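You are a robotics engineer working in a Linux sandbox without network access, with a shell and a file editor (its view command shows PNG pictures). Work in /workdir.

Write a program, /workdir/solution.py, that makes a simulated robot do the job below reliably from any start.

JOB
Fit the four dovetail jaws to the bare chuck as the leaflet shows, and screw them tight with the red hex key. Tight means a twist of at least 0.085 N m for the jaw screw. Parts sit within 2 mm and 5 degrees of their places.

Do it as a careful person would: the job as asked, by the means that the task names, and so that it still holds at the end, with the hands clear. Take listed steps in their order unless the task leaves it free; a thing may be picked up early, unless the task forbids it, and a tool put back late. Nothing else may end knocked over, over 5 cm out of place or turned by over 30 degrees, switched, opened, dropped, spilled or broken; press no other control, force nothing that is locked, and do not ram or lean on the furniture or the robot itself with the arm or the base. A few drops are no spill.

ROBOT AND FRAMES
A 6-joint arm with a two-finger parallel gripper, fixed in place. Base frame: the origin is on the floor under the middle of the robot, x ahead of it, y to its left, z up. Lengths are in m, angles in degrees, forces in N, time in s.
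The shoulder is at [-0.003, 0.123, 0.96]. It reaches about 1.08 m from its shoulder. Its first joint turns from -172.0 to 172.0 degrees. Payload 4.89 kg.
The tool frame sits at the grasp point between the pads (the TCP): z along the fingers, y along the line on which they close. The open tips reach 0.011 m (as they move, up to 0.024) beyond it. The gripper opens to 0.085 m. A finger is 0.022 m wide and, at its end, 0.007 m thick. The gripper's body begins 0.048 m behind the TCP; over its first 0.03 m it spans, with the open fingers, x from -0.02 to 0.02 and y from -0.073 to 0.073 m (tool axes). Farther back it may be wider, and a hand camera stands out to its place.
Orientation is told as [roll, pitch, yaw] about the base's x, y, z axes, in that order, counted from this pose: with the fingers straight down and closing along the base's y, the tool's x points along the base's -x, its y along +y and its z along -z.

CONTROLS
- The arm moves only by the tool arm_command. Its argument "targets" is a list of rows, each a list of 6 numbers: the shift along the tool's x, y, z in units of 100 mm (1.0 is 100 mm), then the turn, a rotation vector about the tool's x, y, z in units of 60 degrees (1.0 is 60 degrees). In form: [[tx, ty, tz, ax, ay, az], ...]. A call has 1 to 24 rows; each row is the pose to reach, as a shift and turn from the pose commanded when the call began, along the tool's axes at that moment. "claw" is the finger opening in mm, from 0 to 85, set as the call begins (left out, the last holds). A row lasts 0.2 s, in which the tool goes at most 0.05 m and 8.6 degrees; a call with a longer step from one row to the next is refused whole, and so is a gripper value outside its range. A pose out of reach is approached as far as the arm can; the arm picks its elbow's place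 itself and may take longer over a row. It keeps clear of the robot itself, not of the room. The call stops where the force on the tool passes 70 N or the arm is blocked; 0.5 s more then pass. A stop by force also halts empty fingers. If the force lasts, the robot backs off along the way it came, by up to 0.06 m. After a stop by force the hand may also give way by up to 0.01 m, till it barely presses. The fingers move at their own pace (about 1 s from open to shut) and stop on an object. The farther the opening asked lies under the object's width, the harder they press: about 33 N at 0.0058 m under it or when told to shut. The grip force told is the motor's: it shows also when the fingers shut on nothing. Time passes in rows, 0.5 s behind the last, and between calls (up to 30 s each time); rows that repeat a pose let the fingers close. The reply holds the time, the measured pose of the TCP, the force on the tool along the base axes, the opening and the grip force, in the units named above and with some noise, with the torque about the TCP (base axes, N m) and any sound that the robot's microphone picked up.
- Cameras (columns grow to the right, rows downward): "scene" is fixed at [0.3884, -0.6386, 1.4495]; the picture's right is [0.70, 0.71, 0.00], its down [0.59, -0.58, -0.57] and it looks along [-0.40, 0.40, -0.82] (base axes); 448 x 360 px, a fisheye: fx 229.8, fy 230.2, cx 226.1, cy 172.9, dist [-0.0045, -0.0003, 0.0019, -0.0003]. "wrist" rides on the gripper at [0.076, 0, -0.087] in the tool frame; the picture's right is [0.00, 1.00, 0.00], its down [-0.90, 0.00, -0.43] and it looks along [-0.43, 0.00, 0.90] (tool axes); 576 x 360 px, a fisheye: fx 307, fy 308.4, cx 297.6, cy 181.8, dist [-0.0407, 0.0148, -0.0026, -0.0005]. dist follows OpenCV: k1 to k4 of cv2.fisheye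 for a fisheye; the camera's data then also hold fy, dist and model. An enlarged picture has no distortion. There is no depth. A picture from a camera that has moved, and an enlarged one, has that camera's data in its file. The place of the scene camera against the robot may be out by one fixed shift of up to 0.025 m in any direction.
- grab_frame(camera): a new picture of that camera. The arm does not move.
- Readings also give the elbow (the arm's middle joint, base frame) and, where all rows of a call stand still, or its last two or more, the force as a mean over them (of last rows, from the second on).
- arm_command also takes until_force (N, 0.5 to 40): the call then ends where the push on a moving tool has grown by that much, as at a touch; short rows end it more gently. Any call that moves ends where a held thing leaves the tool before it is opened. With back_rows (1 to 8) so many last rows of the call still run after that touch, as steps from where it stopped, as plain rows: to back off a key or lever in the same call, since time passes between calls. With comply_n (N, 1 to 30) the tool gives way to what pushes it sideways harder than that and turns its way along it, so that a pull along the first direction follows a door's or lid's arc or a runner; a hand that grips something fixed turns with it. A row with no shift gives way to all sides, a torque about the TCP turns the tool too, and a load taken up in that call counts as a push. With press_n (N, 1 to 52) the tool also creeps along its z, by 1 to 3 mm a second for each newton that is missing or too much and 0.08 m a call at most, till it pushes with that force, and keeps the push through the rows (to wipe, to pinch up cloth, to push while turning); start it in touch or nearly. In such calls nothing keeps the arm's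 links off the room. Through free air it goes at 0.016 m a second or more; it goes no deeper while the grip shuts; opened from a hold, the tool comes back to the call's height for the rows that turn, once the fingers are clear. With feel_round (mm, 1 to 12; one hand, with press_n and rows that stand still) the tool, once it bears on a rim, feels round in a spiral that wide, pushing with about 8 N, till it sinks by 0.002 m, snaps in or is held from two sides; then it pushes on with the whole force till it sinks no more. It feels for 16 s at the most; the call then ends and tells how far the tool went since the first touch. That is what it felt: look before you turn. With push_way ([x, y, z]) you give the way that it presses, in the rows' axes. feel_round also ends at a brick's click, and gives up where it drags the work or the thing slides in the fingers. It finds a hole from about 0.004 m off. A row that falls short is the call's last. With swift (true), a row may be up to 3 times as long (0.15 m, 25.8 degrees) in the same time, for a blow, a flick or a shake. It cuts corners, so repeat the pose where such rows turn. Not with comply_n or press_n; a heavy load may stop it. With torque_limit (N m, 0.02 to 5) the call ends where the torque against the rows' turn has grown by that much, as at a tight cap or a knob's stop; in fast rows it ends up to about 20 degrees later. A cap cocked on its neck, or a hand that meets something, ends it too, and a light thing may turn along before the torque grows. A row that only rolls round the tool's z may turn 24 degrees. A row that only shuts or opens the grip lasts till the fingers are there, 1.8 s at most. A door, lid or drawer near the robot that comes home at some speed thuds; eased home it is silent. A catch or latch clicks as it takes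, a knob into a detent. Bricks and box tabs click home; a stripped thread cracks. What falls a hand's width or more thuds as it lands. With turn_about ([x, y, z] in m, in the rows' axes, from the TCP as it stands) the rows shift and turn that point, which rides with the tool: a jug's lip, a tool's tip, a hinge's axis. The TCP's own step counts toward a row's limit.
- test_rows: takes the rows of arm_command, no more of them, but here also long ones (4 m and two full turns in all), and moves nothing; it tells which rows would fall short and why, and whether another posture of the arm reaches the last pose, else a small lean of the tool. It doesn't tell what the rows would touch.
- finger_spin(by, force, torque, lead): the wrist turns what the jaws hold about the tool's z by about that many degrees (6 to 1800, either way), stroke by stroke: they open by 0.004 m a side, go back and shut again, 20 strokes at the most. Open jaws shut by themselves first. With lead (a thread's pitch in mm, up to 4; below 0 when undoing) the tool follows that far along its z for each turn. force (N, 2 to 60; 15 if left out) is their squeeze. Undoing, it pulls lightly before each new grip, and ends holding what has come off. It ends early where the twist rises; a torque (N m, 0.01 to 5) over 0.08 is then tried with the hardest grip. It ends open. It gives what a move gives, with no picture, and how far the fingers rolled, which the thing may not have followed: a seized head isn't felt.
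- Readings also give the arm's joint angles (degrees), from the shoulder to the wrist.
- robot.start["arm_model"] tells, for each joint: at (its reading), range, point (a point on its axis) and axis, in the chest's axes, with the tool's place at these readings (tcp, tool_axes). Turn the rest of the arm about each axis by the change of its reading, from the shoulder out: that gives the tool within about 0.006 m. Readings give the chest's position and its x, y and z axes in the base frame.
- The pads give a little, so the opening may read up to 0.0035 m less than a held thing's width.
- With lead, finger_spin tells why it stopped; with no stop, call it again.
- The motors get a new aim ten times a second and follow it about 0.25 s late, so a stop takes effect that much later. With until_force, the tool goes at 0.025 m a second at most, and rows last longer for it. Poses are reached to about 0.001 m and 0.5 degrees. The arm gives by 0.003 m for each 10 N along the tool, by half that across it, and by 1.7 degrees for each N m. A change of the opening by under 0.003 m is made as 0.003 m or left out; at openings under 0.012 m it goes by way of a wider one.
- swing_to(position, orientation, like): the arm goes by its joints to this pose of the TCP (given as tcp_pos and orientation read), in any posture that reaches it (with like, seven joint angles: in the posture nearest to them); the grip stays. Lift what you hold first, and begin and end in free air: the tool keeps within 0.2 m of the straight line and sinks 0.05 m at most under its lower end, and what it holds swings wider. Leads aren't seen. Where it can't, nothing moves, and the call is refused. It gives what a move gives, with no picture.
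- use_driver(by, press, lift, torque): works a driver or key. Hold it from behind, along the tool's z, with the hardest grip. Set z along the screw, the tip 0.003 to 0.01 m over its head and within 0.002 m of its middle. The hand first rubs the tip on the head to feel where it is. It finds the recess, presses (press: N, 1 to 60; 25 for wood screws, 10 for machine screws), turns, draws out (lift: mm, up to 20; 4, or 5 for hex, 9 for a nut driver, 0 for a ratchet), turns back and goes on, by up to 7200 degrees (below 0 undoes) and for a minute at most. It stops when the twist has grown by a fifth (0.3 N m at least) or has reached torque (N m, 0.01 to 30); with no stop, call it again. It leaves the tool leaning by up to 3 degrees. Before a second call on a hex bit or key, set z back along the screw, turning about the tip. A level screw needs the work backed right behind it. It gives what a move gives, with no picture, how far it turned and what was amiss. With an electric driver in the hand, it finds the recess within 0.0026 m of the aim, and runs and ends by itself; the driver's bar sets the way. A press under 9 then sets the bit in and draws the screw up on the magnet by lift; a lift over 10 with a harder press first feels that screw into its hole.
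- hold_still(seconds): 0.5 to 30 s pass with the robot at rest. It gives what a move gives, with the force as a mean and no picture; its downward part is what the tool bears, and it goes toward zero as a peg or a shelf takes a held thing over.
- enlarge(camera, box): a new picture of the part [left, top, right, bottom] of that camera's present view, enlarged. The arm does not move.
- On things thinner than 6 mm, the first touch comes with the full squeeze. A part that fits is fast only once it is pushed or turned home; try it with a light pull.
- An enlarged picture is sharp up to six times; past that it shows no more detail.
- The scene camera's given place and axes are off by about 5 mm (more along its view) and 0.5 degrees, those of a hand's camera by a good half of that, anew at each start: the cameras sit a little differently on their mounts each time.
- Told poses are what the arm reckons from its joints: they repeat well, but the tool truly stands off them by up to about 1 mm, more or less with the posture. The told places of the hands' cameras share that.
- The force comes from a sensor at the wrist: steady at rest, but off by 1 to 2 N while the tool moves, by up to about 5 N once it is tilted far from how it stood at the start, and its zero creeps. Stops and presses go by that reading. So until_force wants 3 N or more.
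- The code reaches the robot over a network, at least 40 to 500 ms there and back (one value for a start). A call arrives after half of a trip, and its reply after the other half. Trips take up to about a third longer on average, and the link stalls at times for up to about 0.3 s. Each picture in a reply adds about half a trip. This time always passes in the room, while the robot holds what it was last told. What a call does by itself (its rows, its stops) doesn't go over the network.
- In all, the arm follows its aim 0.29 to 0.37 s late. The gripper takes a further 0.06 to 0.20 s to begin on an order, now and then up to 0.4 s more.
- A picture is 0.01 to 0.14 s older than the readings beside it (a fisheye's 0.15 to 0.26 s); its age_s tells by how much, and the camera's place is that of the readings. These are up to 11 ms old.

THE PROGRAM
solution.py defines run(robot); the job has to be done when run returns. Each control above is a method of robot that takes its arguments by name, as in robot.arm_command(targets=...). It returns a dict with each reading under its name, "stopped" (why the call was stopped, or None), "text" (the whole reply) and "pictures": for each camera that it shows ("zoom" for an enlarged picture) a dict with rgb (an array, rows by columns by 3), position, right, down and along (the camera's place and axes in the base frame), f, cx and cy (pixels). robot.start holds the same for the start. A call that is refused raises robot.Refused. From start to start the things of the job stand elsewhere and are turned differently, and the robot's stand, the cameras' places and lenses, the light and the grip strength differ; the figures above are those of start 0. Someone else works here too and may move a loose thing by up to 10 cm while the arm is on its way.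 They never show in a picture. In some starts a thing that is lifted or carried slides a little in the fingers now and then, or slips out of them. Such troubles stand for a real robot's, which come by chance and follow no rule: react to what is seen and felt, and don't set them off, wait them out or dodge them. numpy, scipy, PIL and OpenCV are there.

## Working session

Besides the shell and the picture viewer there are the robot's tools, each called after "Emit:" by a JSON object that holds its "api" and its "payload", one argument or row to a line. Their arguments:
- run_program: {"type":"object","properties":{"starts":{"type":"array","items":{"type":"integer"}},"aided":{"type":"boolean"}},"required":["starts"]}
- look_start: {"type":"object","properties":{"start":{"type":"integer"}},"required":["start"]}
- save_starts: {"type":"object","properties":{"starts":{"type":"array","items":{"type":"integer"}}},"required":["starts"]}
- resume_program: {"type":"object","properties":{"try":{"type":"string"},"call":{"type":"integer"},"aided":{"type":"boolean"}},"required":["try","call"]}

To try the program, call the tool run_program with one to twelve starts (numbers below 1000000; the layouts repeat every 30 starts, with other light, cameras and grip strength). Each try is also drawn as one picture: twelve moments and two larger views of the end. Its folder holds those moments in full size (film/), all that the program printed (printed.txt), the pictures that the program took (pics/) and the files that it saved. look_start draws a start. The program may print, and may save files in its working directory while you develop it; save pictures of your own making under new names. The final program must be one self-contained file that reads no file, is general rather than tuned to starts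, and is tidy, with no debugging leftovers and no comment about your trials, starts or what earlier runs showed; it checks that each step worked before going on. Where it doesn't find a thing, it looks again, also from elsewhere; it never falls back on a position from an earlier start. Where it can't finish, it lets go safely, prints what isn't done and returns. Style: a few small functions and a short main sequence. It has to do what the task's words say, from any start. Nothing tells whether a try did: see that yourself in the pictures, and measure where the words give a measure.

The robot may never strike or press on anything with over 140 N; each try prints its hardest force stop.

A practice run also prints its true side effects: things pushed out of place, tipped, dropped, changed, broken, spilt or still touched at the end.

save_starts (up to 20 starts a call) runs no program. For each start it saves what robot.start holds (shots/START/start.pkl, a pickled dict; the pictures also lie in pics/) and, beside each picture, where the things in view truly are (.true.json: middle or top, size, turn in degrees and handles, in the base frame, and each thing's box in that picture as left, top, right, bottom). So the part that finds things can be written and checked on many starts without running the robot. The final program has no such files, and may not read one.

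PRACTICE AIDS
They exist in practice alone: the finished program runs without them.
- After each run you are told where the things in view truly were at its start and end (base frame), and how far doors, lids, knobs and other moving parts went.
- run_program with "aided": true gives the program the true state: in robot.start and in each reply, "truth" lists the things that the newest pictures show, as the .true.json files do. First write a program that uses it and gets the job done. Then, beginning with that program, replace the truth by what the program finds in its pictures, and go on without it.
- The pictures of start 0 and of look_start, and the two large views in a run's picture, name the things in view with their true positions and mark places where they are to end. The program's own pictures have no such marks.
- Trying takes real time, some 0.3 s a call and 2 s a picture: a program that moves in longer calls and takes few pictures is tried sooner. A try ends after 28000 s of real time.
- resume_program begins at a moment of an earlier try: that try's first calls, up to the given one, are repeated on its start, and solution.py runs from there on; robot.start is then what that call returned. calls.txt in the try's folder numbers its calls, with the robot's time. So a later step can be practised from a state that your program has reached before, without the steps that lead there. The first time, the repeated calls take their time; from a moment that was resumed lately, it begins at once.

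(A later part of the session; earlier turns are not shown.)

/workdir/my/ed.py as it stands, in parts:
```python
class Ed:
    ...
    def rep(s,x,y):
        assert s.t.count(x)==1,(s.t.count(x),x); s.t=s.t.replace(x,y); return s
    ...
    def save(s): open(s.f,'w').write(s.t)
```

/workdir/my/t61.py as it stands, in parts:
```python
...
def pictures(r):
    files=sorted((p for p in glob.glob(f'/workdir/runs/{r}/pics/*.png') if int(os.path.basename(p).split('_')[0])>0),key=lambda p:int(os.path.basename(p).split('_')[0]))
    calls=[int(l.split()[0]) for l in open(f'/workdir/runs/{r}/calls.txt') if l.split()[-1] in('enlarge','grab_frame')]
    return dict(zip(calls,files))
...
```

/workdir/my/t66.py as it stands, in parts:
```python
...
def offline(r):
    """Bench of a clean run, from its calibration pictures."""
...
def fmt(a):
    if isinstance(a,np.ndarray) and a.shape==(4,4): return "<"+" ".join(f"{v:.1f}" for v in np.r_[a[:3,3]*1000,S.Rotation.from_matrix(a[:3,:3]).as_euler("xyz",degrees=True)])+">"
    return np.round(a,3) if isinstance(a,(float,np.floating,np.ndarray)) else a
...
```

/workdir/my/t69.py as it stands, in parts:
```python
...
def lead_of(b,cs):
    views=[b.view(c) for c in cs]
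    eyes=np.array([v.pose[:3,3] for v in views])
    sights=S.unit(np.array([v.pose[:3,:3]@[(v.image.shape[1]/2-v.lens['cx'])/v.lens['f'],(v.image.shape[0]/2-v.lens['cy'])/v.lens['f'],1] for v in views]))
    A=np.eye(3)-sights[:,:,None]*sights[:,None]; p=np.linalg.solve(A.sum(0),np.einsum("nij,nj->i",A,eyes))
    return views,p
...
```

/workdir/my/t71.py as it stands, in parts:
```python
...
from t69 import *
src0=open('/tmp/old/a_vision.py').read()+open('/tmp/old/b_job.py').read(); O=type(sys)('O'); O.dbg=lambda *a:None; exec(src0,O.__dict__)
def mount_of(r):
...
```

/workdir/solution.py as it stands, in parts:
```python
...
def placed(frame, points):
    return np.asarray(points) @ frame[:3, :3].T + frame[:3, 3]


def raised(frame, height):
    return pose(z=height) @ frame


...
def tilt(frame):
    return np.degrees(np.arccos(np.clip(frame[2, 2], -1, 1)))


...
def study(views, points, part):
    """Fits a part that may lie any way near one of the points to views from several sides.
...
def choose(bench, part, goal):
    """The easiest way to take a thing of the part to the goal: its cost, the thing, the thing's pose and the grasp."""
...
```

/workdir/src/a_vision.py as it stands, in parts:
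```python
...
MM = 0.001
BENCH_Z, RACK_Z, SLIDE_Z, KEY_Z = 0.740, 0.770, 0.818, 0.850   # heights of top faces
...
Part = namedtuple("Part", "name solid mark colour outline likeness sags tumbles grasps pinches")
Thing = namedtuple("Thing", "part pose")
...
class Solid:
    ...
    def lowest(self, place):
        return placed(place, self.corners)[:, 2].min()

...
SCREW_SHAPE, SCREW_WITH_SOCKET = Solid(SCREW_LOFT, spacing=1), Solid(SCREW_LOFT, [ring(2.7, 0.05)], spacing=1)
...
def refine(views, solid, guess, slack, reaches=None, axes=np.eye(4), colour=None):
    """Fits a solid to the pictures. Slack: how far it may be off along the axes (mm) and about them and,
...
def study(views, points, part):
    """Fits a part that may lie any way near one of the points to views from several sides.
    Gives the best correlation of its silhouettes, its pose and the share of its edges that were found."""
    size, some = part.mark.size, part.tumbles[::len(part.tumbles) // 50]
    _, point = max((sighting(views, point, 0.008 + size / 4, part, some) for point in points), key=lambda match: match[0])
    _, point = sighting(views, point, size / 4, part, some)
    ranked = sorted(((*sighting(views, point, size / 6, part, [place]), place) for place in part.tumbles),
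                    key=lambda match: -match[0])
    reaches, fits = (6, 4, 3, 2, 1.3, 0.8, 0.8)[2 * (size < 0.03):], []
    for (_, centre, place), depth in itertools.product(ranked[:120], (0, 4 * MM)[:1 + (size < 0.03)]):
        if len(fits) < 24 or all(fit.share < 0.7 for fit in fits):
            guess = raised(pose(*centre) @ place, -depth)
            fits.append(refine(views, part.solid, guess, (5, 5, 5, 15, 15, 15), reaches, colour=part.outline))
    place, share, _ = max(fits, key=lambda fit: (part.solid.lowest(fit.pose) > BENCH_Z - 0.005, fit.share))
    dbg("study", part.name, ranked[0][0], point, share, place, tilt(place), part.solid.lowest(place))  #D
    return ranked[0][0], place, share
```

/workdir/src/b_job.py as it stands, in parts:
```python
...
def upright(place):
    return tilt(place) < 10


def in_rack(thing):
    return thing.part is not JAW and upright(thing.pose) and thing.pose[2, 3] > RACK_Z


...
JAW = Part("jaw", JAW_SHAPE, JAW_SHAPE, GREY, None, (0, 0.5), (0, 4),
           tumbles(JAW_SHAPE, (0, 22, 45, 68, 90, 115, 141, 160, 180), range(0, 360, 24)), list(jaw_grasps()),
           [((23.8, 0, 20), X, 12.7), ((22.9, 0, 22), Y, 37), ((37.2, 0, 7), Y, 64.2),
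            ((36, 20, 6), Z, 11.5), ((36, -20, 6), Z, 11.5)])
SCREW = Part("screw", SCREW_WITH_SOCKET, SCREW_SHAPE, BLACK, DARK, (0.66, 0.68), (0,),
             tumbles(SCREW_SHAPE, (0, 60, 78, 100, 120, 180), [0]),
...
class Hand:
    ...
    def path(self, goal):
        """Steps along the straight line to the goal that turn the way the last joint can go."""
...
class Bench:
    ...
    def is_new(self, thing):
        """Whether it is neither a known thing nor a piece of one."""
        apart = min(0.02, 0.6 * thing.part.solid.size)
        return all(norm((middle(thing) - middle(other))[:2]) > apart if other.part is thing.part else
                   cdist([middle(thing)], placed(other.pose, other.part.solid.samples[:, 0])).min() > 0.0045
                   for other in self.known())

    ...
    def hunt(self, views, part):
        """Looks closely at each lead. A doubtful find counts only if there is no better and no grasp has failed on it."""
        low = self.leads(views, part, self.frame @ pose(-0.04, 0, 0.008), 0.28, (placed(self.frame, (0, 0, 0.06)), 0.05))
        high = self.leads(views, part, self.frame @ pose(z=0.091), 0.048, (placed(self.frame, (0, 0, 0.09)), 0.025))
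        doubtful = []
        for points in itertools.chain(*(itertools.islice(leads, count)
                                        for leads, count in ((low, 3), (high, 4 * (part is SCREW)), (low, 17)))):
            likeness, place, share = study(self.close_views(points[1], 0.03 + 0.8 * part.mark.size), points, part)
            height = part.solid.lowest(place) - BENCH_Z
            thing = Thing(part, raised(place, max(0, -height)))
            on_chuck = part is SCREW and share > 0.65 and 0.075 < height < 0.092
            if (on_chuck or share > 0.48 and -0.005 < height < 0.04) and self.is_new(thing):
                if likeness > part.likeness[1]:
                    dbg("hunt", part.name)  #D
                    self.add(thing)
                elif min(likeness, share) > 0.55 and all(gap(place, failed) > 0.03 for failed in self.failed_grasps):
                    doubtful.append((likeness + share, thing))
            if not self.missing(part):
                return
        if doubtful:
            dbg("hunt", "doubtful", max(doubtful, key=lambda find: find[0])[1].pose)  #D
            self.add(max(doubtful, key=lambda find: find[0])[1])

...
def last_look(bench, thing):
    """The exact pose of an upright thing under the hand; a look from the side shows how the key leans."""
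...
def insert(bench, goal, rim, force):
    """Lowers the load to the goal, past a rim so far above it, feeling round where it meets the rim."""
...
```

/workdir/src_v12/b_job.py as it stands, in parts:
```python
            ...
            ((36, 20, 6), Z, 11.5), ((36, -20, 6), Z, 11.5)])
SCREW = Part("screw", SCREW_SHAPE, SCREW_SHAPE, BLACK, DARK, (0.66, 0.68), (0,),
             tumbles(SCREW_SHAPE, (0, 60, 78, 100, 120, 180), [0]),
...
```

```bash
cd /workdir && sed -n 440,873p src/b_job.py
```

```text
            self.rack = hole

    def clearance(self, centres, radii, but=None):
        """The least distance of some balls from the wall, the leaflet and all that stands on the bench."""
        x, y, z = placed(inv(self.frame), centres).T
        gaps = [self.left + 0.02 - y, np.polyval(self.leaflet, y) + 0.36 * z - x,
                np.maximum(y + 0.25, z - 0.045), np.maximum(y + 0.27, z - 0.08),
                np.max([abs(x) - PLATE[0], abs(y) - PLATE[1], z - 0.0075], 0)]
        gaps += [np.maximum(np.hypot(x, y) - radius, z - top) for radius, top in ((0.052, 0.0865), (0.031, 0.103))]
        if self.rack is not None:
            x, y, z = placed(inv(self.rack), centres).T
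            top = 0.013 if any(seat.jaw is None for seat in self.seats) else -0.001
            gaps.append(np.max([abs(x) - 0.032, abs(y - 0.1) - 0.122, z - top], 0))
        gaps += [cdist(centres, placed(thing.pose, thing.part.solid.samples[::4, 0])).min(1)
                 for thing in self.known() if thing is not but]
        return np.min(np.array(gaps) - radii)

    def awkwardness(self, tool, opening, but=None):
        """0 for a pose with room to spare, growing as it nears a limit; infinite past one."""
        arm, balls = posture(tool), hand_balls(opening)
        centres, radii = np.vstack([placed(tool, balls[:, :3]), arm.joints]), np.append(balls[:, 3], [0.06] * 3)
        ways = tool, raised(tool, 0.05), raised(tool, 0.11), raised(tool @ pose(z=-LOOK), 0.02)
        stretches = np.array([posture(way).stretch for way in ways])
        spare = min(STRETCH[1] - max(stretches - (0, 0, 0.005, 0.005)), min(stretches) - STRETCH[0])
        if spare < 0 or abs(arm.twist) > 160 or min(centres[:, 2] - radii) < BENCH_Z - 0.0005:
            return np.inf
        room = min(self.clearance(centres - back * tool[:3, 2], radii, but) for back in (0, LOOK / 4, LOOK))
        if room < 0:
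            return np.inf
        return 10 * max(0, 1 - room / 0.015) ** 2 + 5 * max(0, 1 - spare / 0.015) ** 2 + abs(arm.twist) / 300

    def inward(self, tool, height):
        """The nearest place above this pose where the hand, pointing straight down, can turn freely."""
        x, y, z = placed(inv(self.frame), tool[:3, 3])
        x, y = min(x, np.polyval(self.leaflet, y) - 0.07), min(y, self.left - 0.1)
        result = tipped(tool, 180)
        result[:3, 3] = placed(self.frame, (x, y, max(z, height - BENCH_Z)))
        result[:2, 3] *= min(1, 0.9 / norm(result[:2, 3]))
        return result

    def carry_low(self, goal):
        """Takes a jaw towards the goal without rising, as far as the way is free; tells whether that is all the way."""
        start, end = self.inward(self.hand.pose, 0), self.inward(goal, 0)
        way = np.linspace(start[:3, 3], (*end[:2, 3], start[2, 3]), 30)
        free = list(itertools.takewhile(lambda point: self.clearance(point[None], 0.047) > 0, way))
        if free and gap(self.hand.pose, goal) > 0.02:
            end[:3, 3] = free[-1]
            for stop in (start, end):
                if distance(self.hand.pose, stop) > 0.008:
                    self.hand.move(stop, 0.02)
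        return len(free) == len(way)

    def travel(self, goal, **options):
        """Goes up, across above all that stands on the bench, and down to the goal."""
        hand, part = self.hand, self.hand.load and self.hand.load.part
        if part is JAW and self.carry_low(goal):
            return hand.move(goal)
        height = max(0.905, 0.861 + norm(placed(hand.load.pose, part.solid.corners), axis=1).max() if part else 0)
        here, there = (raised(end, np.clip(height - end[2, 3], 0, 0.1)) for end in (hand.pose, goal))
        for stop in (here, self.inward(here, height), self.inward(there, height), there):
            if min(distance(here, there), distance(stop, hand.pose), distance(stop, goal)) > 0.008:
                hand.move(stop, 0.02)
        hand.move(goal, **options)


# ---------------------------------------------------------------- picking and placing

def suits(grasp, goal):
    return grasp.direct and abs(posture(goal @ grasp.pose).twist) < 150


def choose(bench, part, goal):
    """The easiest way to take a thing of the part to the goal: its cost, the thing, the thing's pose and the grasp."""
    plans = []
    for thing in bench.found(part):
        for place, grasp in grasps(thing):
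            failures = sum(distance(place @ grasp.pose, failed) < 0.012 for failed in bench.failed_grasps)
            cost = bench.awkwardness(place @ grasp.pose, grasp.opening, thing) + grasp.cost
            on_chuck = place[2, 3] > SLIDE_Z
            plans.append((cost + 3 * (not suits(grasp, goal)) + 2 * failures - 60 * on_chuck, thing, place, grasp))
    return min(plans, key=lambda plan: plan[0], default=(np.inf, None, None, None))


def last_look(bench, thing):
    """The exact pose of an upright thing under the hand; a look from the side shows how the key leans."""
    hand = bench.hand
    view = hand.look_at(thing)
    seen = read(view, thing, 0.012)
    if seen is None:
        raise Mishap(f"the {thing.part.name} is not where it was")
    if thing.part is not KEY:
        return seen.pose
    hand.move(min((hand.pose @ pose(yaw=turn) for turn in (70, -70)), key=lambda tool: bench.awkwardness(tool, 45)))
    return refine([view, hand.look(middle(seen), 0.06)], KEY_SHAPE, seen.pose, (3, 3, 1, 3, 3, 3)).pose


def grab(hand, part, place, grasp):
    """Closes the fingers on a thing just ahead of them, lifts it and sees how it sits."""
    hand.aim(place @ grasp.pose @ pose(z=-0.03), claw=grasp.opening)
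    if hand.touch(place @ grasp.pose, 8) and norm(hand.miss(place @ grasp.pose)) > 0.003:
        raise Mishap("the fingers met something")
    hand.grip(0)
    hand.grasp = grasp
    if abs(hand.width - grasp.width) > 3:
        hand.release()
        raise Mishap(f"the fingers did not close on the {part.name}")
    centring = pose(y=-placed(inv(hand.pose) @ place, grasp.pose[:3, 3])[1])
    hand.load = Thing(part, centring @ inv(hand.pose) @ place)
    hand.lift(0.055)
    hand.measure()


def take(bench, thing, place, grasp):
    """Goes to a thing on the bench and lifts it."""
    hand, part = bench.hand, thing.part
    bench.things = [other for other in bench.things if other is not thing]
    bench.failed_grasps.append(place @ grasp.pose)
    if part is KEY and not grasp.direct:
        bench.find_hole()
    hand.grip(min(85, grasp.opening + 15))
    bench.travel(place @ grasp.pose @ pose(z=-LOOK))
    if upright(thing.pose):
        place = last_look(bench, Thing(part, place))
    if part is SCREW and in_rack(thing):
        bench.vacated.append(inv(bench.rack) @ place)
    grab(hand, part, place, grasp)
    bench.failed_grasps.pop()


def fetch(bench, part, goal):
    """Takes a thing of the part in a grasp that suits the goal, setting it down to grasp it anew if need be."""
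    for _ in range(8):
        for _ in range(2):
            if not bench.found(part):
                bench.survey(part)
        cost, thing, place, grasp = choose(bench, part, goal)
        dbg("plan", part.name, cost, *([] if thing is None else [thing.pose, place @ grasp.pose, grasp.opening, tilt(grasp.pose @ DOWN)]))  #D
        if cost < np.inf:
            take(bench, thing, place, grasp)
            if suits(grasp, goal):
                return
            put_away(bench, goal)
        else:
            make_room(bench, part)
    raise Defeat(f"no {part.name} can be brought into the right grasp")


def insert(bench, goal, rim, force):
    """Lowers the load to the goal, past a rim so far above it, feeling round where it meets the rim."""
    hand = bench.hand
    bench.travel(raised(hand.holding_at(goal), rim + 0.04))
    for _ in range(3):
        hand.measure()
        home = hand.holding_at(goal)
        hand.move(raised(home, rim + 0.024))
        if not hand.touch(raised(home, rim + 0.003)):
            hand.aim(raised(home, rim + 0.003))
            hand.touch(raised(home, -0.004))
            dbg("touch", hand.load.part.name, hand.miss(home) * 1000)  #D
            hand.press(force, **{"feel_round": 3} if hand.above(home) > rim / 3 else {})
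            dbg("felt", hand.miss(home) * 1000)  #D
            if hand.above(home) < rim / 3:
                return hand.release()
        dbg("stuck", hand.miss(home) * 1000)  #D
        hand.lift(home[2, 3] + rim + 0.04 - hand.pose[2, 3])
    raise Mishap(f"the {hand.load.part.name} did not go in")


def park(bench, goal):
    """Sets the load down on a free patch near the chuck, away from the bench's edges, where its best grasp is in reach:
    if it can be, a jaw upright and turned like the goal, anything else lying with its top towards the robot."""
    hand, (part, held), options = bench.hand, bench.hand.load, []
    wanted, slant = 90 * (part is not JAW), tilt(DOWN @ held)
    for lean in (LEAN, 20):
        rest = tipped(DOWN @ held, np.clip(wanted, slant - lean, slant + lean))
        yaw = heading((inv(bench.frame) @ goal)[:, 0]) - heading(rest[:, 0]) if upright(rest) else -heading(-rest[:, 2])
        rest = pose(yaw=yaw) @ rest
        rest = pose(*-placed(rest, part.solid.middle)[:2], -part.solid.lowest(rest)) @ rest
        best = min((grasp for _, grasp in grasps(Thing(part, rest))), key=lambda grasp: grasp.cost)
        for x, y, turn in itertools.product(np.arange(-0.2, 0.13, 0.04), np.arange(-0.08, 0.17, 0.04),
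                                            (0, -60, 60, -120, 120, 180)):
            room = bench.clearance(placed(bench.frame, [(x, y, 0)]), max(0.035, part.solid.size / 2))
            place = bench.frame @ pose(x, y, yaw=turn) @ rest
            if room > 0.01:
                cost = bench.awkwardness(raised(hand.holding_at(place), 0.008), hand.grasp.opening) - 50 * min(room, 0.04)
                cost += min(20, *(bench.awkwardness(raised(place @ best.pose @ pose(yaw=half), 0.015), best.opening)
                                  for half in (0, 180)))
                cost += abs(turn) / (100 if upright(rest) else 30) + abs(tilt(rest) - wanted) / 2
                options.append((cost + 35 * np.hypot(x + 0.04, y - 0.04), place))
    cost, place = min(options, key=lambda option: option[0], default=(np.inf, None))
    dbg("park", part.name, cost, place, slant)  #D
    if cost == np.inf:
        raise Mishap("there is no room on the bench")
    bench.travel(raised(hand.holding_at(place), 0.03))
    hand.touch(raised(hand.holding_at(place), -0.01))
    bench.things = bench.things + [Thing(part, place)] if upright(place) else []
    hand.release()


def set_down(bench, _):
    """Lowers the load, with the hand upright, onto whatever is under it."""
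    hand = bench.hand
    hand.move(bench.inward(hand.pose, 0.92))
    if hand.touch(raised(hand.pose, -0.25)):
        hand.release()


def put_away(bench, goal):
    """Stands the key or a screw in the rack if the grasp allows it; all else goes on the bench."""
    hand, part, homes = bench.hand, bench.hand.load.part, []
    if part is KEY and hand.grasp.direct:
        bench.find_hole()
    if part is not JAW and tilt(DOWN @ hand.load.pose) < LEAN + 8:
        holes, turn = ([pose(z=KEY_Z - RACK_Z)], 180 if hand.grasp.direct else 60) if part is KEY else (bench.vacated, 45)
        homes = [bench.rack @ hole @ pose(yaw=yaw) for hole in holes for yaw in range(0, 360, turn)]
        homes = [home for home in homes if bench.is_new(Thing(part, home))]
    costs = [bench.awkwardness(raised(hand.holding_at(home), 0.008), hand.grasp.opening) for home in homes]
    dbg("homes", np.sort(costs)[:4], tilt(DOWN @ hand.load.pose))  #D
    if min(costs, default=np.inf) == np.inf:
        return park(bench, goal)
    home = homes[np.argmin(costs)]
    if part is KEY:
        insert(bench, home, 0.027, 6)
        bench.add(Thing(KEY, home))
    else:
        insert(bench, raised(home, 0.006), 0.006, 5)
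        bench.things = []


def slide_rack(bench, way):
    """Slides the rack by its near end."""
    hand, tool = bench.hand, bench.rack @ pose(0, 0.17, 0.002, yaw=-90) @ DOWN
    bench.travel(raised(tool, 0.04), claw=76)
    if hand.touch(tool, 8):
        raise Mishap("the fingers met something")
    hand.grip(56)
    start = hand.pose
    hand.touch(pose(*way) @ start, 15)
    way = (hand.pose - start)[:3, 3] * (1, 1, 0)
    bench.pulled, bench.rack, bench.things = bench.pulled + way, pose(*way) @ bench.rack, []
    hand.grip(76)
    hand.lift(0.05)


def make_room(bench, part):
    """Slides the rack towards the robot if a thing in it is out of reach, or away from the chuck to free a fallen screw."""
    if bench.rack is not None and norm(bench.pulled) < 0.035:
        if any(map(in_rack, bench.found(part))):
            return slide_rack(bench, 0.025 * bench.rack[:3, 1])
        room = 0.195 + placed(inv(bench.frame) @ bench.rack, [(0, -0.022, 0), (0, 0.222, 0)])[:, 1].min()
        if part is SCREW and room > 0.015:
            return slide_rack(bench, -min(room, 0.04) * bench.frame[:3, 1])
    if bench.found(part):
        raise Mishap(f"no {part.name} can be grasped")
    raise Defeat(f"a {part.name} is nowhere to be seen")


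# ---------------------------------------------------------------- the steps, each with its check

def holds_screw(view, seat):
    """Whether a screw stands or leans in the jaw's hole; the key sets a leaning one straight."""
    leaning = [seat.screw(0.009) @ pose(pitch=18, yaw=yaw) @ pose(z=0.012) for yaw in range(0, 360, 30)]
    return (refine([view], SCREW_SHAPE, seat.screw(), (1, 1, 1), colour=DARK).share > 0.42 or
            any(refine([view], SCREW_SHAPE, guess, (1, 1, 1, 3, 3), colour=DARK).share > 0.54 for guess in leaning))


def inspect(bench, seat):
    """Notes whether the jaw and its screw are in this seat, seen from where the hand sets the screw."""
    grasp = next(grasp for grasp in SCREW.grasps if suits(grasp, seat.place))
    bench.travel(seat.place @ pose(0.039, 0, 0.08) @ grasp.pose, claw=50)
    view = bench.hand.look_at(Thing(JAW, seat.place))
    jaw, share, _ = refine([view], JAW_SHAPE, seat.place, (1.5, 1.5, 0, 0, 0, 1.5))
    seat.jaw = jaw if share > 0.62 and distance(jaw, seat.place) < 2 * MM else None
    seat.screwed = seat.jaw is not None and holds_screw(view, seat)
    dbg("inspect", seat.name, share, inv(seat.place) @ jaw, seat.jaw is not None and refine([view], SCREW_SHAPE, seat.screw(), (1, 1, 1), colour=DARK).share)  #D


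def jaw_is_fitted(bench, seat):
    inspect(bench, seat)
    return seat.jaw is not None


def jaw_askew(bench, seat):
    """The pose of a jaw that sits askew on this seat, or None."""
    view, pin = bench.hand.look_at(Thing(JAW, seat.place)), seat.place @ pose(0.025, 0, 0.004)
    jaw, share, _ = max((refine([view], JAW_SHAPE, pin @ pose(*shift, yaw=turn) @ pose(-0.025), (3, 3, 1.5, 4, 4, 5))
                         for shift in square(0.004, 0.004).reshape(-1, 3) for turn in (0, -8, 8)), key=lambda fit: fit.share)
    dbg("askew", share, inv(seat.place) @ jaw)  #D
    return jaw if share > 0.68 else None


def fit_jaw(bench, seat):
    """Sets a jaw on the seat: one that was left askew on it, or else one from the bench."""
    askew, seat.tried = jaw_askew(bench, seat) if seat.tried else None, False
    if askew is None:
        seat.tried = True
        fetch(bench, JAW, seat.place)
    else:
        grasp = next(grasp for grasp in JAW.grasps if suits(grasp, seat.place))
        bench.travel(raised(askew @ grasp.pose, 0.05), claw=grasp.opening)
        grab(bench.hand, JAW, askew, grasp)
        seat.tried = True
    insert(bench, seat.place, 0.005, 15)


def screw_is_set(bench, seat):
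    persist(bench, seat, jaw_is_fitted, fit_jaw)
    return seat.screwed


def set_screw(bench, seat):
    fetch(bench, SCREW, seat.screw())
    insert(bench, seat.screw(), 0.0085, 5)


def key_tip(hand):
    return placed(hand.load.pose, (0, 0, -0.106))


def key_on_screw(bench, seat):
    """The upright tool pose that has the key's tip on the head of this screw."""
    return pose(*seat.screw()[:3, 3], yaw=heading(bench.frame[:, 0])) @ DOWN @ pose(*-key_tip(bench.hand))


def screw_is_tight(_, seat):
    return seat.tight


def turn_screw(bench, seat):
    """Works the key for a spell; if it sits askew or has slid far, stands it in the rack to be taken anew.
    The screw is tight once its head is down on the jaw and the wrist still reads the twist, or the key stalls anew."""
    hand = bench.hand
    if hand.load is None:
        fetch(bench, KEY, bench.rack)
    bench.travel(raised(key_on_screw(bench, seat), 0.032))
    if not hand.measure() or norm(key_tip(hand)[:2]) > 0.004 or key_tip(hand)[2] > 0.109:
        return put_away(bench, bench.rack)
    dbg("tip", key_tip(hand) * 1000)  #D
    head = key_on_screw(bench, seat)
    hand.aim(raised(head, 0.008))
    if not hand.touch(raised(head, -0.016), 3):
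        raise Mishap("the key did not meet the screw")
    dbg("head", hand.miss(head) * 1000)  #D
    hand.lift(0.006)
    reply = hand.robot.use_driver(by=2000, press=10, lift=5, torque=TWIST)
    stopped = hand.note(reply)
    hand.move(hand.pose @ pose(z=-0.025))
    hand.move(raised(head, 0.032))
    if stopped and "twist" in stopped:
        screw = refine([hand.look(seat.screw()[:3, 3], 0.025)], SCREW_SHAPE, seat.screw(0.0175), (0.3, 0.3, 3), colour=DARK).pose
        dbg("down", inv(seat.screw(0.0175)) @ screw)  #D
        if screw[2, 3] < seat.screw(0.02)[2, 3]:
            seat.tight, seat.stalled = seat.stalled or reply["wrist_torque"][2] < -TWIST, True


def key_is_back(bench, _):
    if bench.hand.load is None:
        bench.survey(KEY)
    return any(upright(key.pose) and abs(wrapped(heading(key.pose[:, 0]) - heading(bench.rack[:, 0]), 180)) < 15
               for key in bench.found(KEY))


def put_key_back(bench, _):
    if bench.hand.load is None:
        fetch(bench, KEY, bench.rack)
    put_away(bench, bench.rack)


def rack_is_back(bench, _):
    return norm(bench.pulled) < 0.01


def slide_rack_back(bench, _):
    slide_rack(bench, -bench.pulled)
    bench.overview()


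# ---------------------------------------------------------------- the job

def empty_hand(bench):
    for way in (put_away, put_away, park, set_down):
        with contextlib.suppress(Mishap, bench.hand.robot.Refused):
            if bench.hand.load:
                way(bench, bench.frame)


def persist(bench, seat, check, action):
    """Acts until the check passes. After a mishap it empties the hand and forgets where things were."""
    patience = 40
    while patience > 0:
        try:
            if check(bench, seat):
                return
            action(bench, seat)
            patience -= 1
        except Mishap as mishap:
            print(f"Trying again: {mishap}.")
            dbg("MISHAP", mishap)  #D
            bench.hand.look()  #D
            empty_hand(bench)
            bench.things, patience = [], patience - 3
            if bench.hand.load:
                raise Defeat(f"the {bench.hand.load.part.name} cannot be set down") from mishap
    raise Defeat("a step failed again and again")


def find_bench(hand):
    for _ in range(3):
        with contextlib.suppress(Mishap):
            return Bench(hand, calibrate(hand, find_chuck(hand)))
    raise Defeat("the chuck is not to be found")


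def run(robot):
    try:
        bench = find_bench(Hand(robot))
    except (Defeat, robot.Refused) as reason:
        return print(f"Nothing is done: {reason}.")
    stages = (jaw_is_fitted, fit_jaw), (screw_is_set, set_screw), (screw_is_tight, turn_screw)
    steps = [(seat, *stage) for stage in stages for seat in bench.seats]
    steps += [(None, key_is_back, put_key_back), (None, rack_is_back, slide_rack_back)]
    try:
        while steps:
            save_state(bench, steps[0][2].__name__ + (steps[0][0].name if steps[0][0] else ""))  #D
            persist(bench, *steps[0])
            steps.pop(0)
        print("All four jaws are fitted and screwed tight, and the key is back in the rack.")
    except (Defeat, robot.Refused) as reason:
        print(f"Stopped: {reason}. Not done:")
        dbg("DEFEAT", reason)  #D
        for seat, check, action in steps:
            if check is not rack_is_back or not rack_is_back(bench, seat):
                print("-", action.__name__.replace("_", " "), f"({seat.name})" if seat else "")
        empty_hand(bench)
```

```bash
cd /workdir && cat > my/e80.py <<'EOF'
import sys; sys.path.insert(0,'my')
from ed import Ed
e=Ed('a_vision.py')
e.rep('''    reaches, fits = (6, 4, 3, 2, 1.3, 0.8, 0.8)[2 * (size < 0.03):], []
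    for (_, centre, place), depth in itertools.product(ranked[:120], (0, 4 * MM)[:1 + (size < 0.03)]):
''','''    reaches, depths, solid, fits = (6, 4, 3, 2, 1.3, 0.8, 0.8), [0], part.solid, []
    if solid is SCREW_SHAPE:
        reaches, depths, solid = reaches[2:], [0, 4 * MM], SCREW_WITH_SOCKET
    for (_, centre, place), depth in itertools.product(ranked[:120], depths):
''')
e.rep('''            fits.append(refine(views, part.solid, guess, (5, 5, 5, 15, 15, 15), reaches, colour=part.outline))
    place, share, _ = max(fits, key=lambda fit: (part.solid.lowest(fit.pose) > BENCH_Z - 0.005, fit.share))
''','''            fits.append(refine(views, solid, guess, (5, 5, 5, 15, 15, 15), reaches, colour=part.outline))
    place, share, _ = max(fits, key=lambda fit: (solid.lowest(fit.pose) > BENCH_Z - 0.005, fit.share))
''')
e.save()
e=Ed('b_job.py')
e.rep('SCREW = Part("screw", SCREW_WITH_SOCKET, SCREW_SHAPE,','SCREW = Part("screw", SCREW_SHAPE, SCREW_SHAPE,')
e.rep('''            if (on_chuck or share > 0.48 and -0.005 < height < 0.04) and self.is_new(thing):
''','''            possible = share > 0.55 and likeness > (0.48 if height < 0.012 else 0.55)
            if (on_chuck or share > 0.48 and -0.005 < height < 0.04) and self.is_new(thing):
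''')
e.rep('''                elif min(likeness, share) > 0.55 and all(''','''                elif possible and all(''')
e.rep('''    if upright(thing.pose):
        place = last_look(bench, Thing(part, place))
''','''    if in_rack(thing) or part is JAW and upright(thing.pose):
        place = last_look(bench, Thing(part, place))
''')
e.save()
EOF
python3 my/e80.py; diff src_v12/a_vision.py src/a_vision.py; diff src_v12/b_job.py src/b_job.py; cat my/t66.py; cat my/t71.py; cat final.sh mk.sh
```

```text
173,174c173,174
< SCREW_SHAPE = Solid([ring(radius, z)
<                      for radius, z in ((2.4, -18), (2.95, -17.3), (2.95, -6), (4.85, -6), (4.85, -0.6), (4.3, 0))], spacing=1)
---
> SCREW_LOFT = [ring(radius, z) for radius, z in ((2.4, -18), (2.95, -17.3), (2.95, -6), (4.85, -6), (4.85, -0.6), (4.3, 0))]
> SCREW_SHAPE, SCREW_WITH_SOCKET = Solid(SCREW_LOFT, spacing=1), Solid(SCREW_LOFT, [ring(2.7, 0.05)], spacing=1)
339,342c339,346
<     reaches = (6, 4, 3, 2, 1.3, 0.8, 0.8)[2 * (size < 0.03):]
<     fits = [refine(views, part.solid, pose(*centre) @ place, (5, 5, 5, 15, 15, 15), reaches, colour=part.outline)
<             for _, centre, place in ranked[:12]]
<     place, share, _ = max(fits, key=lambda fit: (part.solid.lowest(fit.pose) > BENCH_Z - 0.005, fit.share))
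---
>     reaches, depths, solid, fits = (6, 4, 3, 2, 1.3, 0.8, 0.8), [0], part.solid, []
>     if solid is SCREW_SHAPE:
>         reaches, depths, solid = reaches[2:], [0, 4 * MM], SCREW_WITH_SOCKET
>     for (_, centre, place), depth in itertools.product(ranked[:120], depths):
>         if len(fits) < 24 or all(fit.share < 0.7 for fit in fits):
>             guess = raised(pose(*centre) @ place, -depth)
>             fits.append(refine(views, solid, guess, (5, 5, 5, 15, 15, 15), reaches, colour=part.outline))
>     place, share, _ = max(fits, key=lambda fit: (solid.lowest(fit.pose) > BENCH_Z - 0.005, fit.share))
388a389
>             possible = share > 0.55 and likeness > (0.48 if height < 0.012 else 0.55)
393c394
<                 elif min(likeness, share) > 0.55 and all(gap(place, failed) > 0.03 for failed in self.failed_grasps):
---
>                 elif possible and all(gap(place, failed) > 0.03 for failed in self.failed_grasps):
561c562
<     if upright(thing.pose):
---
>     if in_rack(thing) or part is JAW and upright(thing.pose):
import sys; sys.path.insert(0,'/workdir/my')
from t61 import *
def offline(r):
    """Bench of a clean run, from its calibration pictures."""
    P=sorted(pictures(r)); kind={int(l.split()[0]):l.split()[-1] for l in open(f'runs/{r}/calls.txt')}
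    i=next(i for i in range(len(P)) if all(kind[c]=='enlarge' for c in P[i:i+5]) and kind[P[i+5]]=='grab_frame' and len({round(view_of(r,c,85).tool[0,0],1)+view_of(r,c,85).tool[1,3].round(2) for c in P[i:i+5]})>3)
    views=[view_of(r,c,85) for c in P[i:i+5]]
    sc,g=S.spot(views[0],S.pose(*views[2].tool[:2,3],S.SLIDE_Z),0.03,S.SLIDES,S.DARK,S.turned(S.pose(),range(0,90,2)))[0]
    chuck,share,err=S.refine(views,S.SLIDES,g,(5,5,0,0,0,3,3,3,4,0.4,0.4,0.4),(9,6,4,2.5,1.5,1,0.8))
    chuck=chuck @ S.pose(yaw=90 * round((S.heading(chuck[:, 3]) - S.heading(chuck[:, 0])) / 90))
    b=S.Bench.__new__(S.Bench); b.frame=S.raised(chuck,S.BENCH_Z-S.SLIDE_Z); v=view_of(r,P[i+5],85); v.mount(err); b.measure_limits(v)
    b.seats=[S.Seat(n,chuck@S.pose(z=-0.003,yaw=y)) for n,y in (("right", -90), ("left", 90), ("far", 0), ("near", 180))]
    b.things,b.failed_grasps,b.vacated,b.rack,b.pulled=[],[],[],None,np.zeros(3); b.err=err; b.kind=kind
    def view(c,opening=85):
        v=view_of(r,c,opening); v.mount(err); return v
    b.view=view
    return b
def fmt(a):
    if isinstance(a,np.ndarray) and a.shape==(4,4): return "<"+" ".join(f"{v:.1f}" for v in np.r_[a[:3,3]*1000,S.Rotation.from_matrix(a[:3,:3]).as_euler("xyz",degrees=True)])+">"
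    return np.round(a,3) if isinstance(a,(float,np.floating,np.ndarray)) else a
S.dbg=lambda *a:print(*map(fmt,a))
def aimed(views):
    """The point that three close views were aimed at."""
    p=np.mean([v.tool[:3,3] for v in views],0); return p
if __name__=='__main__':
    r='051_start146'; b=offline(r); print(fmt(b.frame))
    for s in b.seats[:3]: s.jaw=s.place
    over=[b.view(c) for c in (237,242,246,251,255)]
    leads=list(__import__('itertools').islice(b.leads(over,S.JAW,b.frame@S.pose(-0.04,0,0.008),0.28,(S.placed(b.frame,(0,0,0.06)),0.05)),3))
    print([fmt(l[0]) for l in leads])
    views=[b.view(c) for c in (259,261,263)]
    t=time.time(); print(S.study(views,leads[0],S.JAW)[::2],time.time()-t)
    pickle.dump(leads[0],open('my/lead146.pkl','wb'))
import sys; sys.path.insert(0,'/workdir/my')
from t69 import *
src0=open('/tmp/old/a_vision.py').read()+open('/tmp/old/b_job.py').read(); O=type(sys)('O'); O.dbg=lambda *a:None; exec(src0,O.__dict__)
def mount_of(r):
    n=r.split('start')[-1]
    st=pickle.load(open(f"shots/{n}/start.pkl",'rb')); return S.inv(S.pose(*st['tcp_pos'],*st['orientation'])@S.DOWN)@cam(st['pictures']['wrist'])
def logged(r):
    """pictures of a debug run: call -> (file, tool pose, opening)"""
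    files=sorted((p for p in glob.glob(f'runs/{r}/pics/*.png') if int(os.path.basename(p).split('_')[0])>0),key=lambda p:int(os.path.basename(p).split('_')[0]))
    L=open(f'runs/{r}/log.txt').read().split('\n'); out=[]; tool=None; w=85; events=[]
    for l in L:
        if l.startswith('##'): events.append((len(out),l)); continue
        m=re.search(r' p(\[[^]]*\]) o(\[[^]]*\]).* w([\d.]+)',l)
        if m: tool=S.pose(*eval(m[1]),*eval(m[2]))@S.DOWN; w=float(m[3])*1000
        elif re.match(r'\d+ (enl|gra)',l): out.append((tool,w))
    if len(out)!=len(files): return None
    return [(f,*o) for f,o in zip(files,out)],events
def mkview(M,item,err):
    f,tool,w=item; p=json.load(open(f[:-3]+'json')); p['rgb']=cv2.imread(f)[...,::-1]; return M.View(p,tool,w,err)
def collect():
    st,me=[],[]
    for f in sorted(glob.glob('runs/0[2-4]*/state.pkl')):
        r=f.split('/')[1]; g=logged(r)
        if not g: continue
        pics,ev=g; err=list(pickle.load(open(f,'rb')).values())[0]['error']
        for k,l in ev:
            m=re.search(r'study screw ([\d.]+) \(([^)]*)\) ([\d.]+) <([^>]*)>',l)
            if m: st.append((r,k,float(m[1]),float(m[3]),np.array(m[2].split(),float),pics[k-3:k],err))
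            if 'measure screw' in l: me.append((r,k,pics[k-1],err))
    return st,me
def sjob(a):
    r,k,lk0,sh0,p,items,err=a; res=[]
    for M in (O,S):
        lk,pl,sh=M.study([mkview(M,i,err) for i in items],[p],M.SCREW); res.append((lk,pl,sh))
    return f"{r[1:3]}/{r.split('start')[1]}:{k} lk{lk:.2f} sh{res[0][2]:.2f}>{sh:.2f} h{(S.SCREW_SHAPE.lowest(pl)-S.BENCH_Z)*1000:.0f} t{S.tilt(res[0][1]):.0f}>{S.tilt(pl):.0f} d{S.norm(pl[:3,3]-res[0][1][:3,3])*1000:.1f}"
def mjob(a):
    r,k,item,err=a; res=[]
    for M in (O,S):
        v=mkview(M,item,err); h=M.Hand.__new__(M.Hand); h.pose=v.tool; best=None
        for g in M.SCREW.grasps:
            h.grasp=g; h.load=M.Thing(M.SCREW,M.inv(g.pose)); h.look_at=lambda t:v; sh=[]
            M.dbg=lambda *a:sh.append(a[2][1]); h.measure(); M.dbg=lambda *a:None
            if best is None or sh[0]>best[0]: best=(sh[0],M.placed(h.load.pose,(0,0,-0.018))*1000)
        res.append(best)
    return res[0][0],res[1][0],*(res[1][1]-res[0][1])
if __name__=='__main__':
    st,me=collect(); print(len(st),len(me)); rng=np.random.default_rng(0); t=time.time()
    seen=[]; uniq=[]
    for s in st:
        if not any(s[0]==u[0] and S.norm((s[4]-u[4])[:2])<0.01 for u in uniq): uniq.append(s)
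    hi=[s for s in uniq if s[2]>0.55]; lo=[s for s in uniq if s[2]<=0.55]; print(len(hi),len(lo))
    pick=lambda L,n:[L[i] for i in sorted(rng.permutation(len(L))[:n])]
    with Pool() as p:
        R=np.array(p.map(mjob,pick(me,50))); ok=R[:,0]>0.6; print(ok.sum(),(R[:,1]>0.6).sum(),np.round(np.percentile(R[ok],[0,10,50,90,100],axis=0),2),time.time()-t,flush=True)
        print('; '.join(p.map(sjob,pick(hi,26),1)),flush=True); print('; '.join(p.map(sjob,pick(lo,10),1)),time.time()-t)
        print(*p.map(job,[('051_start149',c,'SCREW') for c in ((544,546,548),(738,740,742),(550,552,554),(590,592,594))],1),sep='\n')
#!/bin/bash
cd /workdir; cat src/a_vision.py src/b_job.py | grep -v '#D$' > solution.py; python3 -c "import ast;ast.parse(open('solution.py').read())"
#!/bin/bash
cd /workdir; cat src/a_vision.py src/b_job.py src/z_debug.py $1 > solution.py; python3 -c "import ast;ast.parse(open('solution.py').read())"
```

```bash
cd /workdir && ./final.sh && cat my/t61.py | head -30; cat my/t69.py | head -50; ls runs/051_start149 runs/051_start146
```

```text
import sys; sys.path.insert(0,'/workdir/my')
from t56 import *
import json,os,cv2
def pictures(r):
    files=sorted((p for p in glob.glob(f'/workdir/runs/{r}/pics/*.png') if int(os.path.basename(p).split('_')[0])>0),key=lambda p:int(os.path.basename(p).split('_')[0]))
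    calls=[int(l.split()[0]) for l in open(f'/workdir/runs/{r}/calls.txt') if l.split()[-1] in('enlarge','grab_frame')]
    return dict(zip(calls,files))
def cam(p):
    T=np.eye(4); T[:3,:3]=np.transpose([p[k] for k in('right','down','along')]); T[:3,3]=p['position']; return T
def view_of(r,call,opening):
    st=pickle.load(open(f"/workdir/shots/{r.split('start')[-1]}/start.pkl",'rb'))
    mount=S.inv(S.pose(*st['tcp_pos'],*st['orientation'])@S.DOWN)@cam(st['pictures']['wrist'])
    f=pictures(r)[call]; p=json.load(open(f[:-3]+'json')); p['rgb']=cv2.imread(f)[...,::-1]
    tool=cam(p)@S.inv(mount); u,_,v=np.linalg.svd(tool[:3,:3]); tool[:3,:3]=u@v
    return S.View(p,tool,opening,np.eye(4))
if __name__=='__main__':
    S.dbg=lambda *a:print(*[np.round(x[:3,3]*1000,1) if isinstance(x,np.ndarray) else x for x in a])
    for sags in ((0,3,6,9),(0,3,6,9,13,17,21,25)):
      for call in (464,475,480,504,507,512,520,542):
        v=view_of('044_start121',call,15.6); h=S.Hand.__new__(S.Hand); h.pose=v.tool; h.grasp=S.KEY.grasps[0]
        h.load=S.Thing(S.KEY._replace(sags=sags),S.inv(h.grasp.pose)); h.look_at=lambda t:v
        old=S.KEY; S.KEY=h.load.part; t=time.time(); ok=h.measure(); print(call,ok,np.round(S.key_tip(h)*1000,1),round(time.time()-t,2)); S.KEY=old
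    b=bench_of('runs/043_start91'); b.things=[]
    place=S.pose(0.478,0.114,0.748)@S.pose(pitch=-87)@S.pose(yaw=90)@S.pose(z=0.008)
    t=time.time(); R=[(b.awkwardness(pl@g.pose,g.opening),g.cost,S.tilt(g.pose@S.DOWN),S.posture(pl@g.pose).stretch) for pl,g in S.grasps(S.Thing(S.KEY,place))]
    print(len(R),time.time()-t); R=np.array(R)
    for s in np.unique(R[:,2].round()): q=R[R[:,2].round()==s]; print(s,q[:,0].min(),q[:,1].min(),q[:,3].min(),q[:,3].max())
import sys; sys.path.insert(0,'/workdir/my')
from t66 import *
S.dbg=lambda *a:None
def lead_of(b,cs):
    views=[b.view(c) for c in cs]
    eyes=np.array([v.pose[:3,3] for v in views])
    sights=S.unit(np.array([v.pose[:3,:3]@[(v.image.shape[1]/2-v.lens['cx'])/v.lens['f'],(v.image.shape[0]/2-v.lens['cy'])/v.lens['f'],1] for v in views]))
    A=np.eye(3)-sights[:,:,None]*sights[:,None]; p=np.linalg.solve(A.sum(0),np.einsum("nij,nj->i",A,eyes))
    return views,p
B={}
def job(a):
    r,cs,name=a
    b=B.get(r) or B.setdefault(r,offline(r)); views,p=lead_of(b,cs); part=getattr(S,name)
    p[2]=0.763 if p[2]<0.8 else 0.846
    t=time.time(); lk,pl,sh=S.study(views,[p+[0,0,d] for d in(-0.015,0,0.015)],part)
    return f"{cs[0]} {np.round(S.placed(S.inv(b.frame),S.placed(pl,part.solid.middle))*1000).astype(int).tolist()} lk{lk:.2f} sh{sh:.2f} h{(part.solid.lowest(pl)-S.BENCH_Z)*1000:.0f} t{S.tilt(pl):.0f} {time.time()-t:.0f}s"
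if __name__=='__main__':
    J=[]
    for r,a,z,name in (('051_start149',544,701,'SCREW'),('051_start146',259,303,'JAW')):
        P=[c for c in sorted(pictures(r)) if a<=c<=z]; J+=[(r,P[i:i+3],name) for i in range(0,len(P)-2,3)]
    with Pool() as p: print('\n'.join(p.map(job,J,1)))
runs/051_start146:
calls.txt
film
film.png
pics
printed.txt
solution.py

runs/051_start149:
calls.txt
film
film.png
pics
printed.txt
solution.py
```

```bash
cd /workdir && cat > my/t80.py <<'EOF'
import sys; sys.path.insert(0,'/workdir/my')
from t69 import *
def job2(a):
    r,cs,name=a
    b=offline(r); views,p=lead_of(b,cs); part=getattr(S,name); p[2]=0.763
    t=time.time(); lk,pl,sh=S.study(views,[p+[0,0,d] for d in(-0.015,0,0.015)],part)
    h=part.solid.lowest(pl)-S.BENCH_Z
    b.things=[S.Thing(part,S.raised(pl,max(0,-h)))]
    ov=[c for c in sorted(pictures(r)) if b.kind[c]=='grab_frame']
    if name=='SCREW':
        for s in b.seats: s.jaw=s.place
    cost,thing,place,g=S.choose(b,part,b.seats[3].place)
    return f"{r} lk{lk:.2f} sh{sh:.2f} h{h*1000:.1f} t{S.tilt(pl):.0f} {fmt(pl)} rel{np.round(S.placed(S.inv(b.frame),S.placed(pl,part.solid.middle))*1000)} cost {cost:.1f} "+(f"{fmt(place@g.pose)} w{g.width} {time.time()-t:.0f}s" if g else '')
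if __name__=='__main__':
    with Pool() as p: print(*p.map(job2,[('051_start149',(544,546,548),'SCREW'),('051_start149',(738,740,742),'SCREW'),('051_start146',(259,261,263),'JAW')],1),sep='\n')
EOF
time python3 my/t80.py; awk 'length>130' solution.py; grep -c "dbg\|truth\|open(" solution.py; python3 -m pyflakes solution.py 2>/dev/null; md5sum solution.py
```

```text
051_start149 lk0.53 sh0.62 h7.3 t12 <669.8 2.4 765.4 6.7 -9.4 -0.3> rel[ -7. -72.  17.] cost 20.0 <670.3 -9.3 778.9 180.0 -10.0 89.7> w9.7 23s
051_start149 lk0.52 sh0.68 h6.4 t11 <669.9 2.6 764.6 4.2 -10.1 14.2> rel[ -7. -72.  16.] cost 20.8 <666.9 -9.0 780.0 180.0 -10.0 74.1> w9.7 22s
051_start146 lk0.56 sh0.79 h0.2 t91 <850.2 82.7 725.1 173.1 -89.4 -58.1> rel[177. -54.  18.] cost 28.1 <834.8 68.5 779.4 -180.0 0.0 -154.9> w11.5 44s
0
310e3ac33e9382ba70a39b8b7e52478b  solution.py
real	1m9.384s
user	1m33.213s
sys	0m0.227s
```

```bash
cd /workdir && rm -rf src_v13 && cp -r src src_v13 && cp solution.py src_v13/solution_final.py
```

```text
(no output)
```

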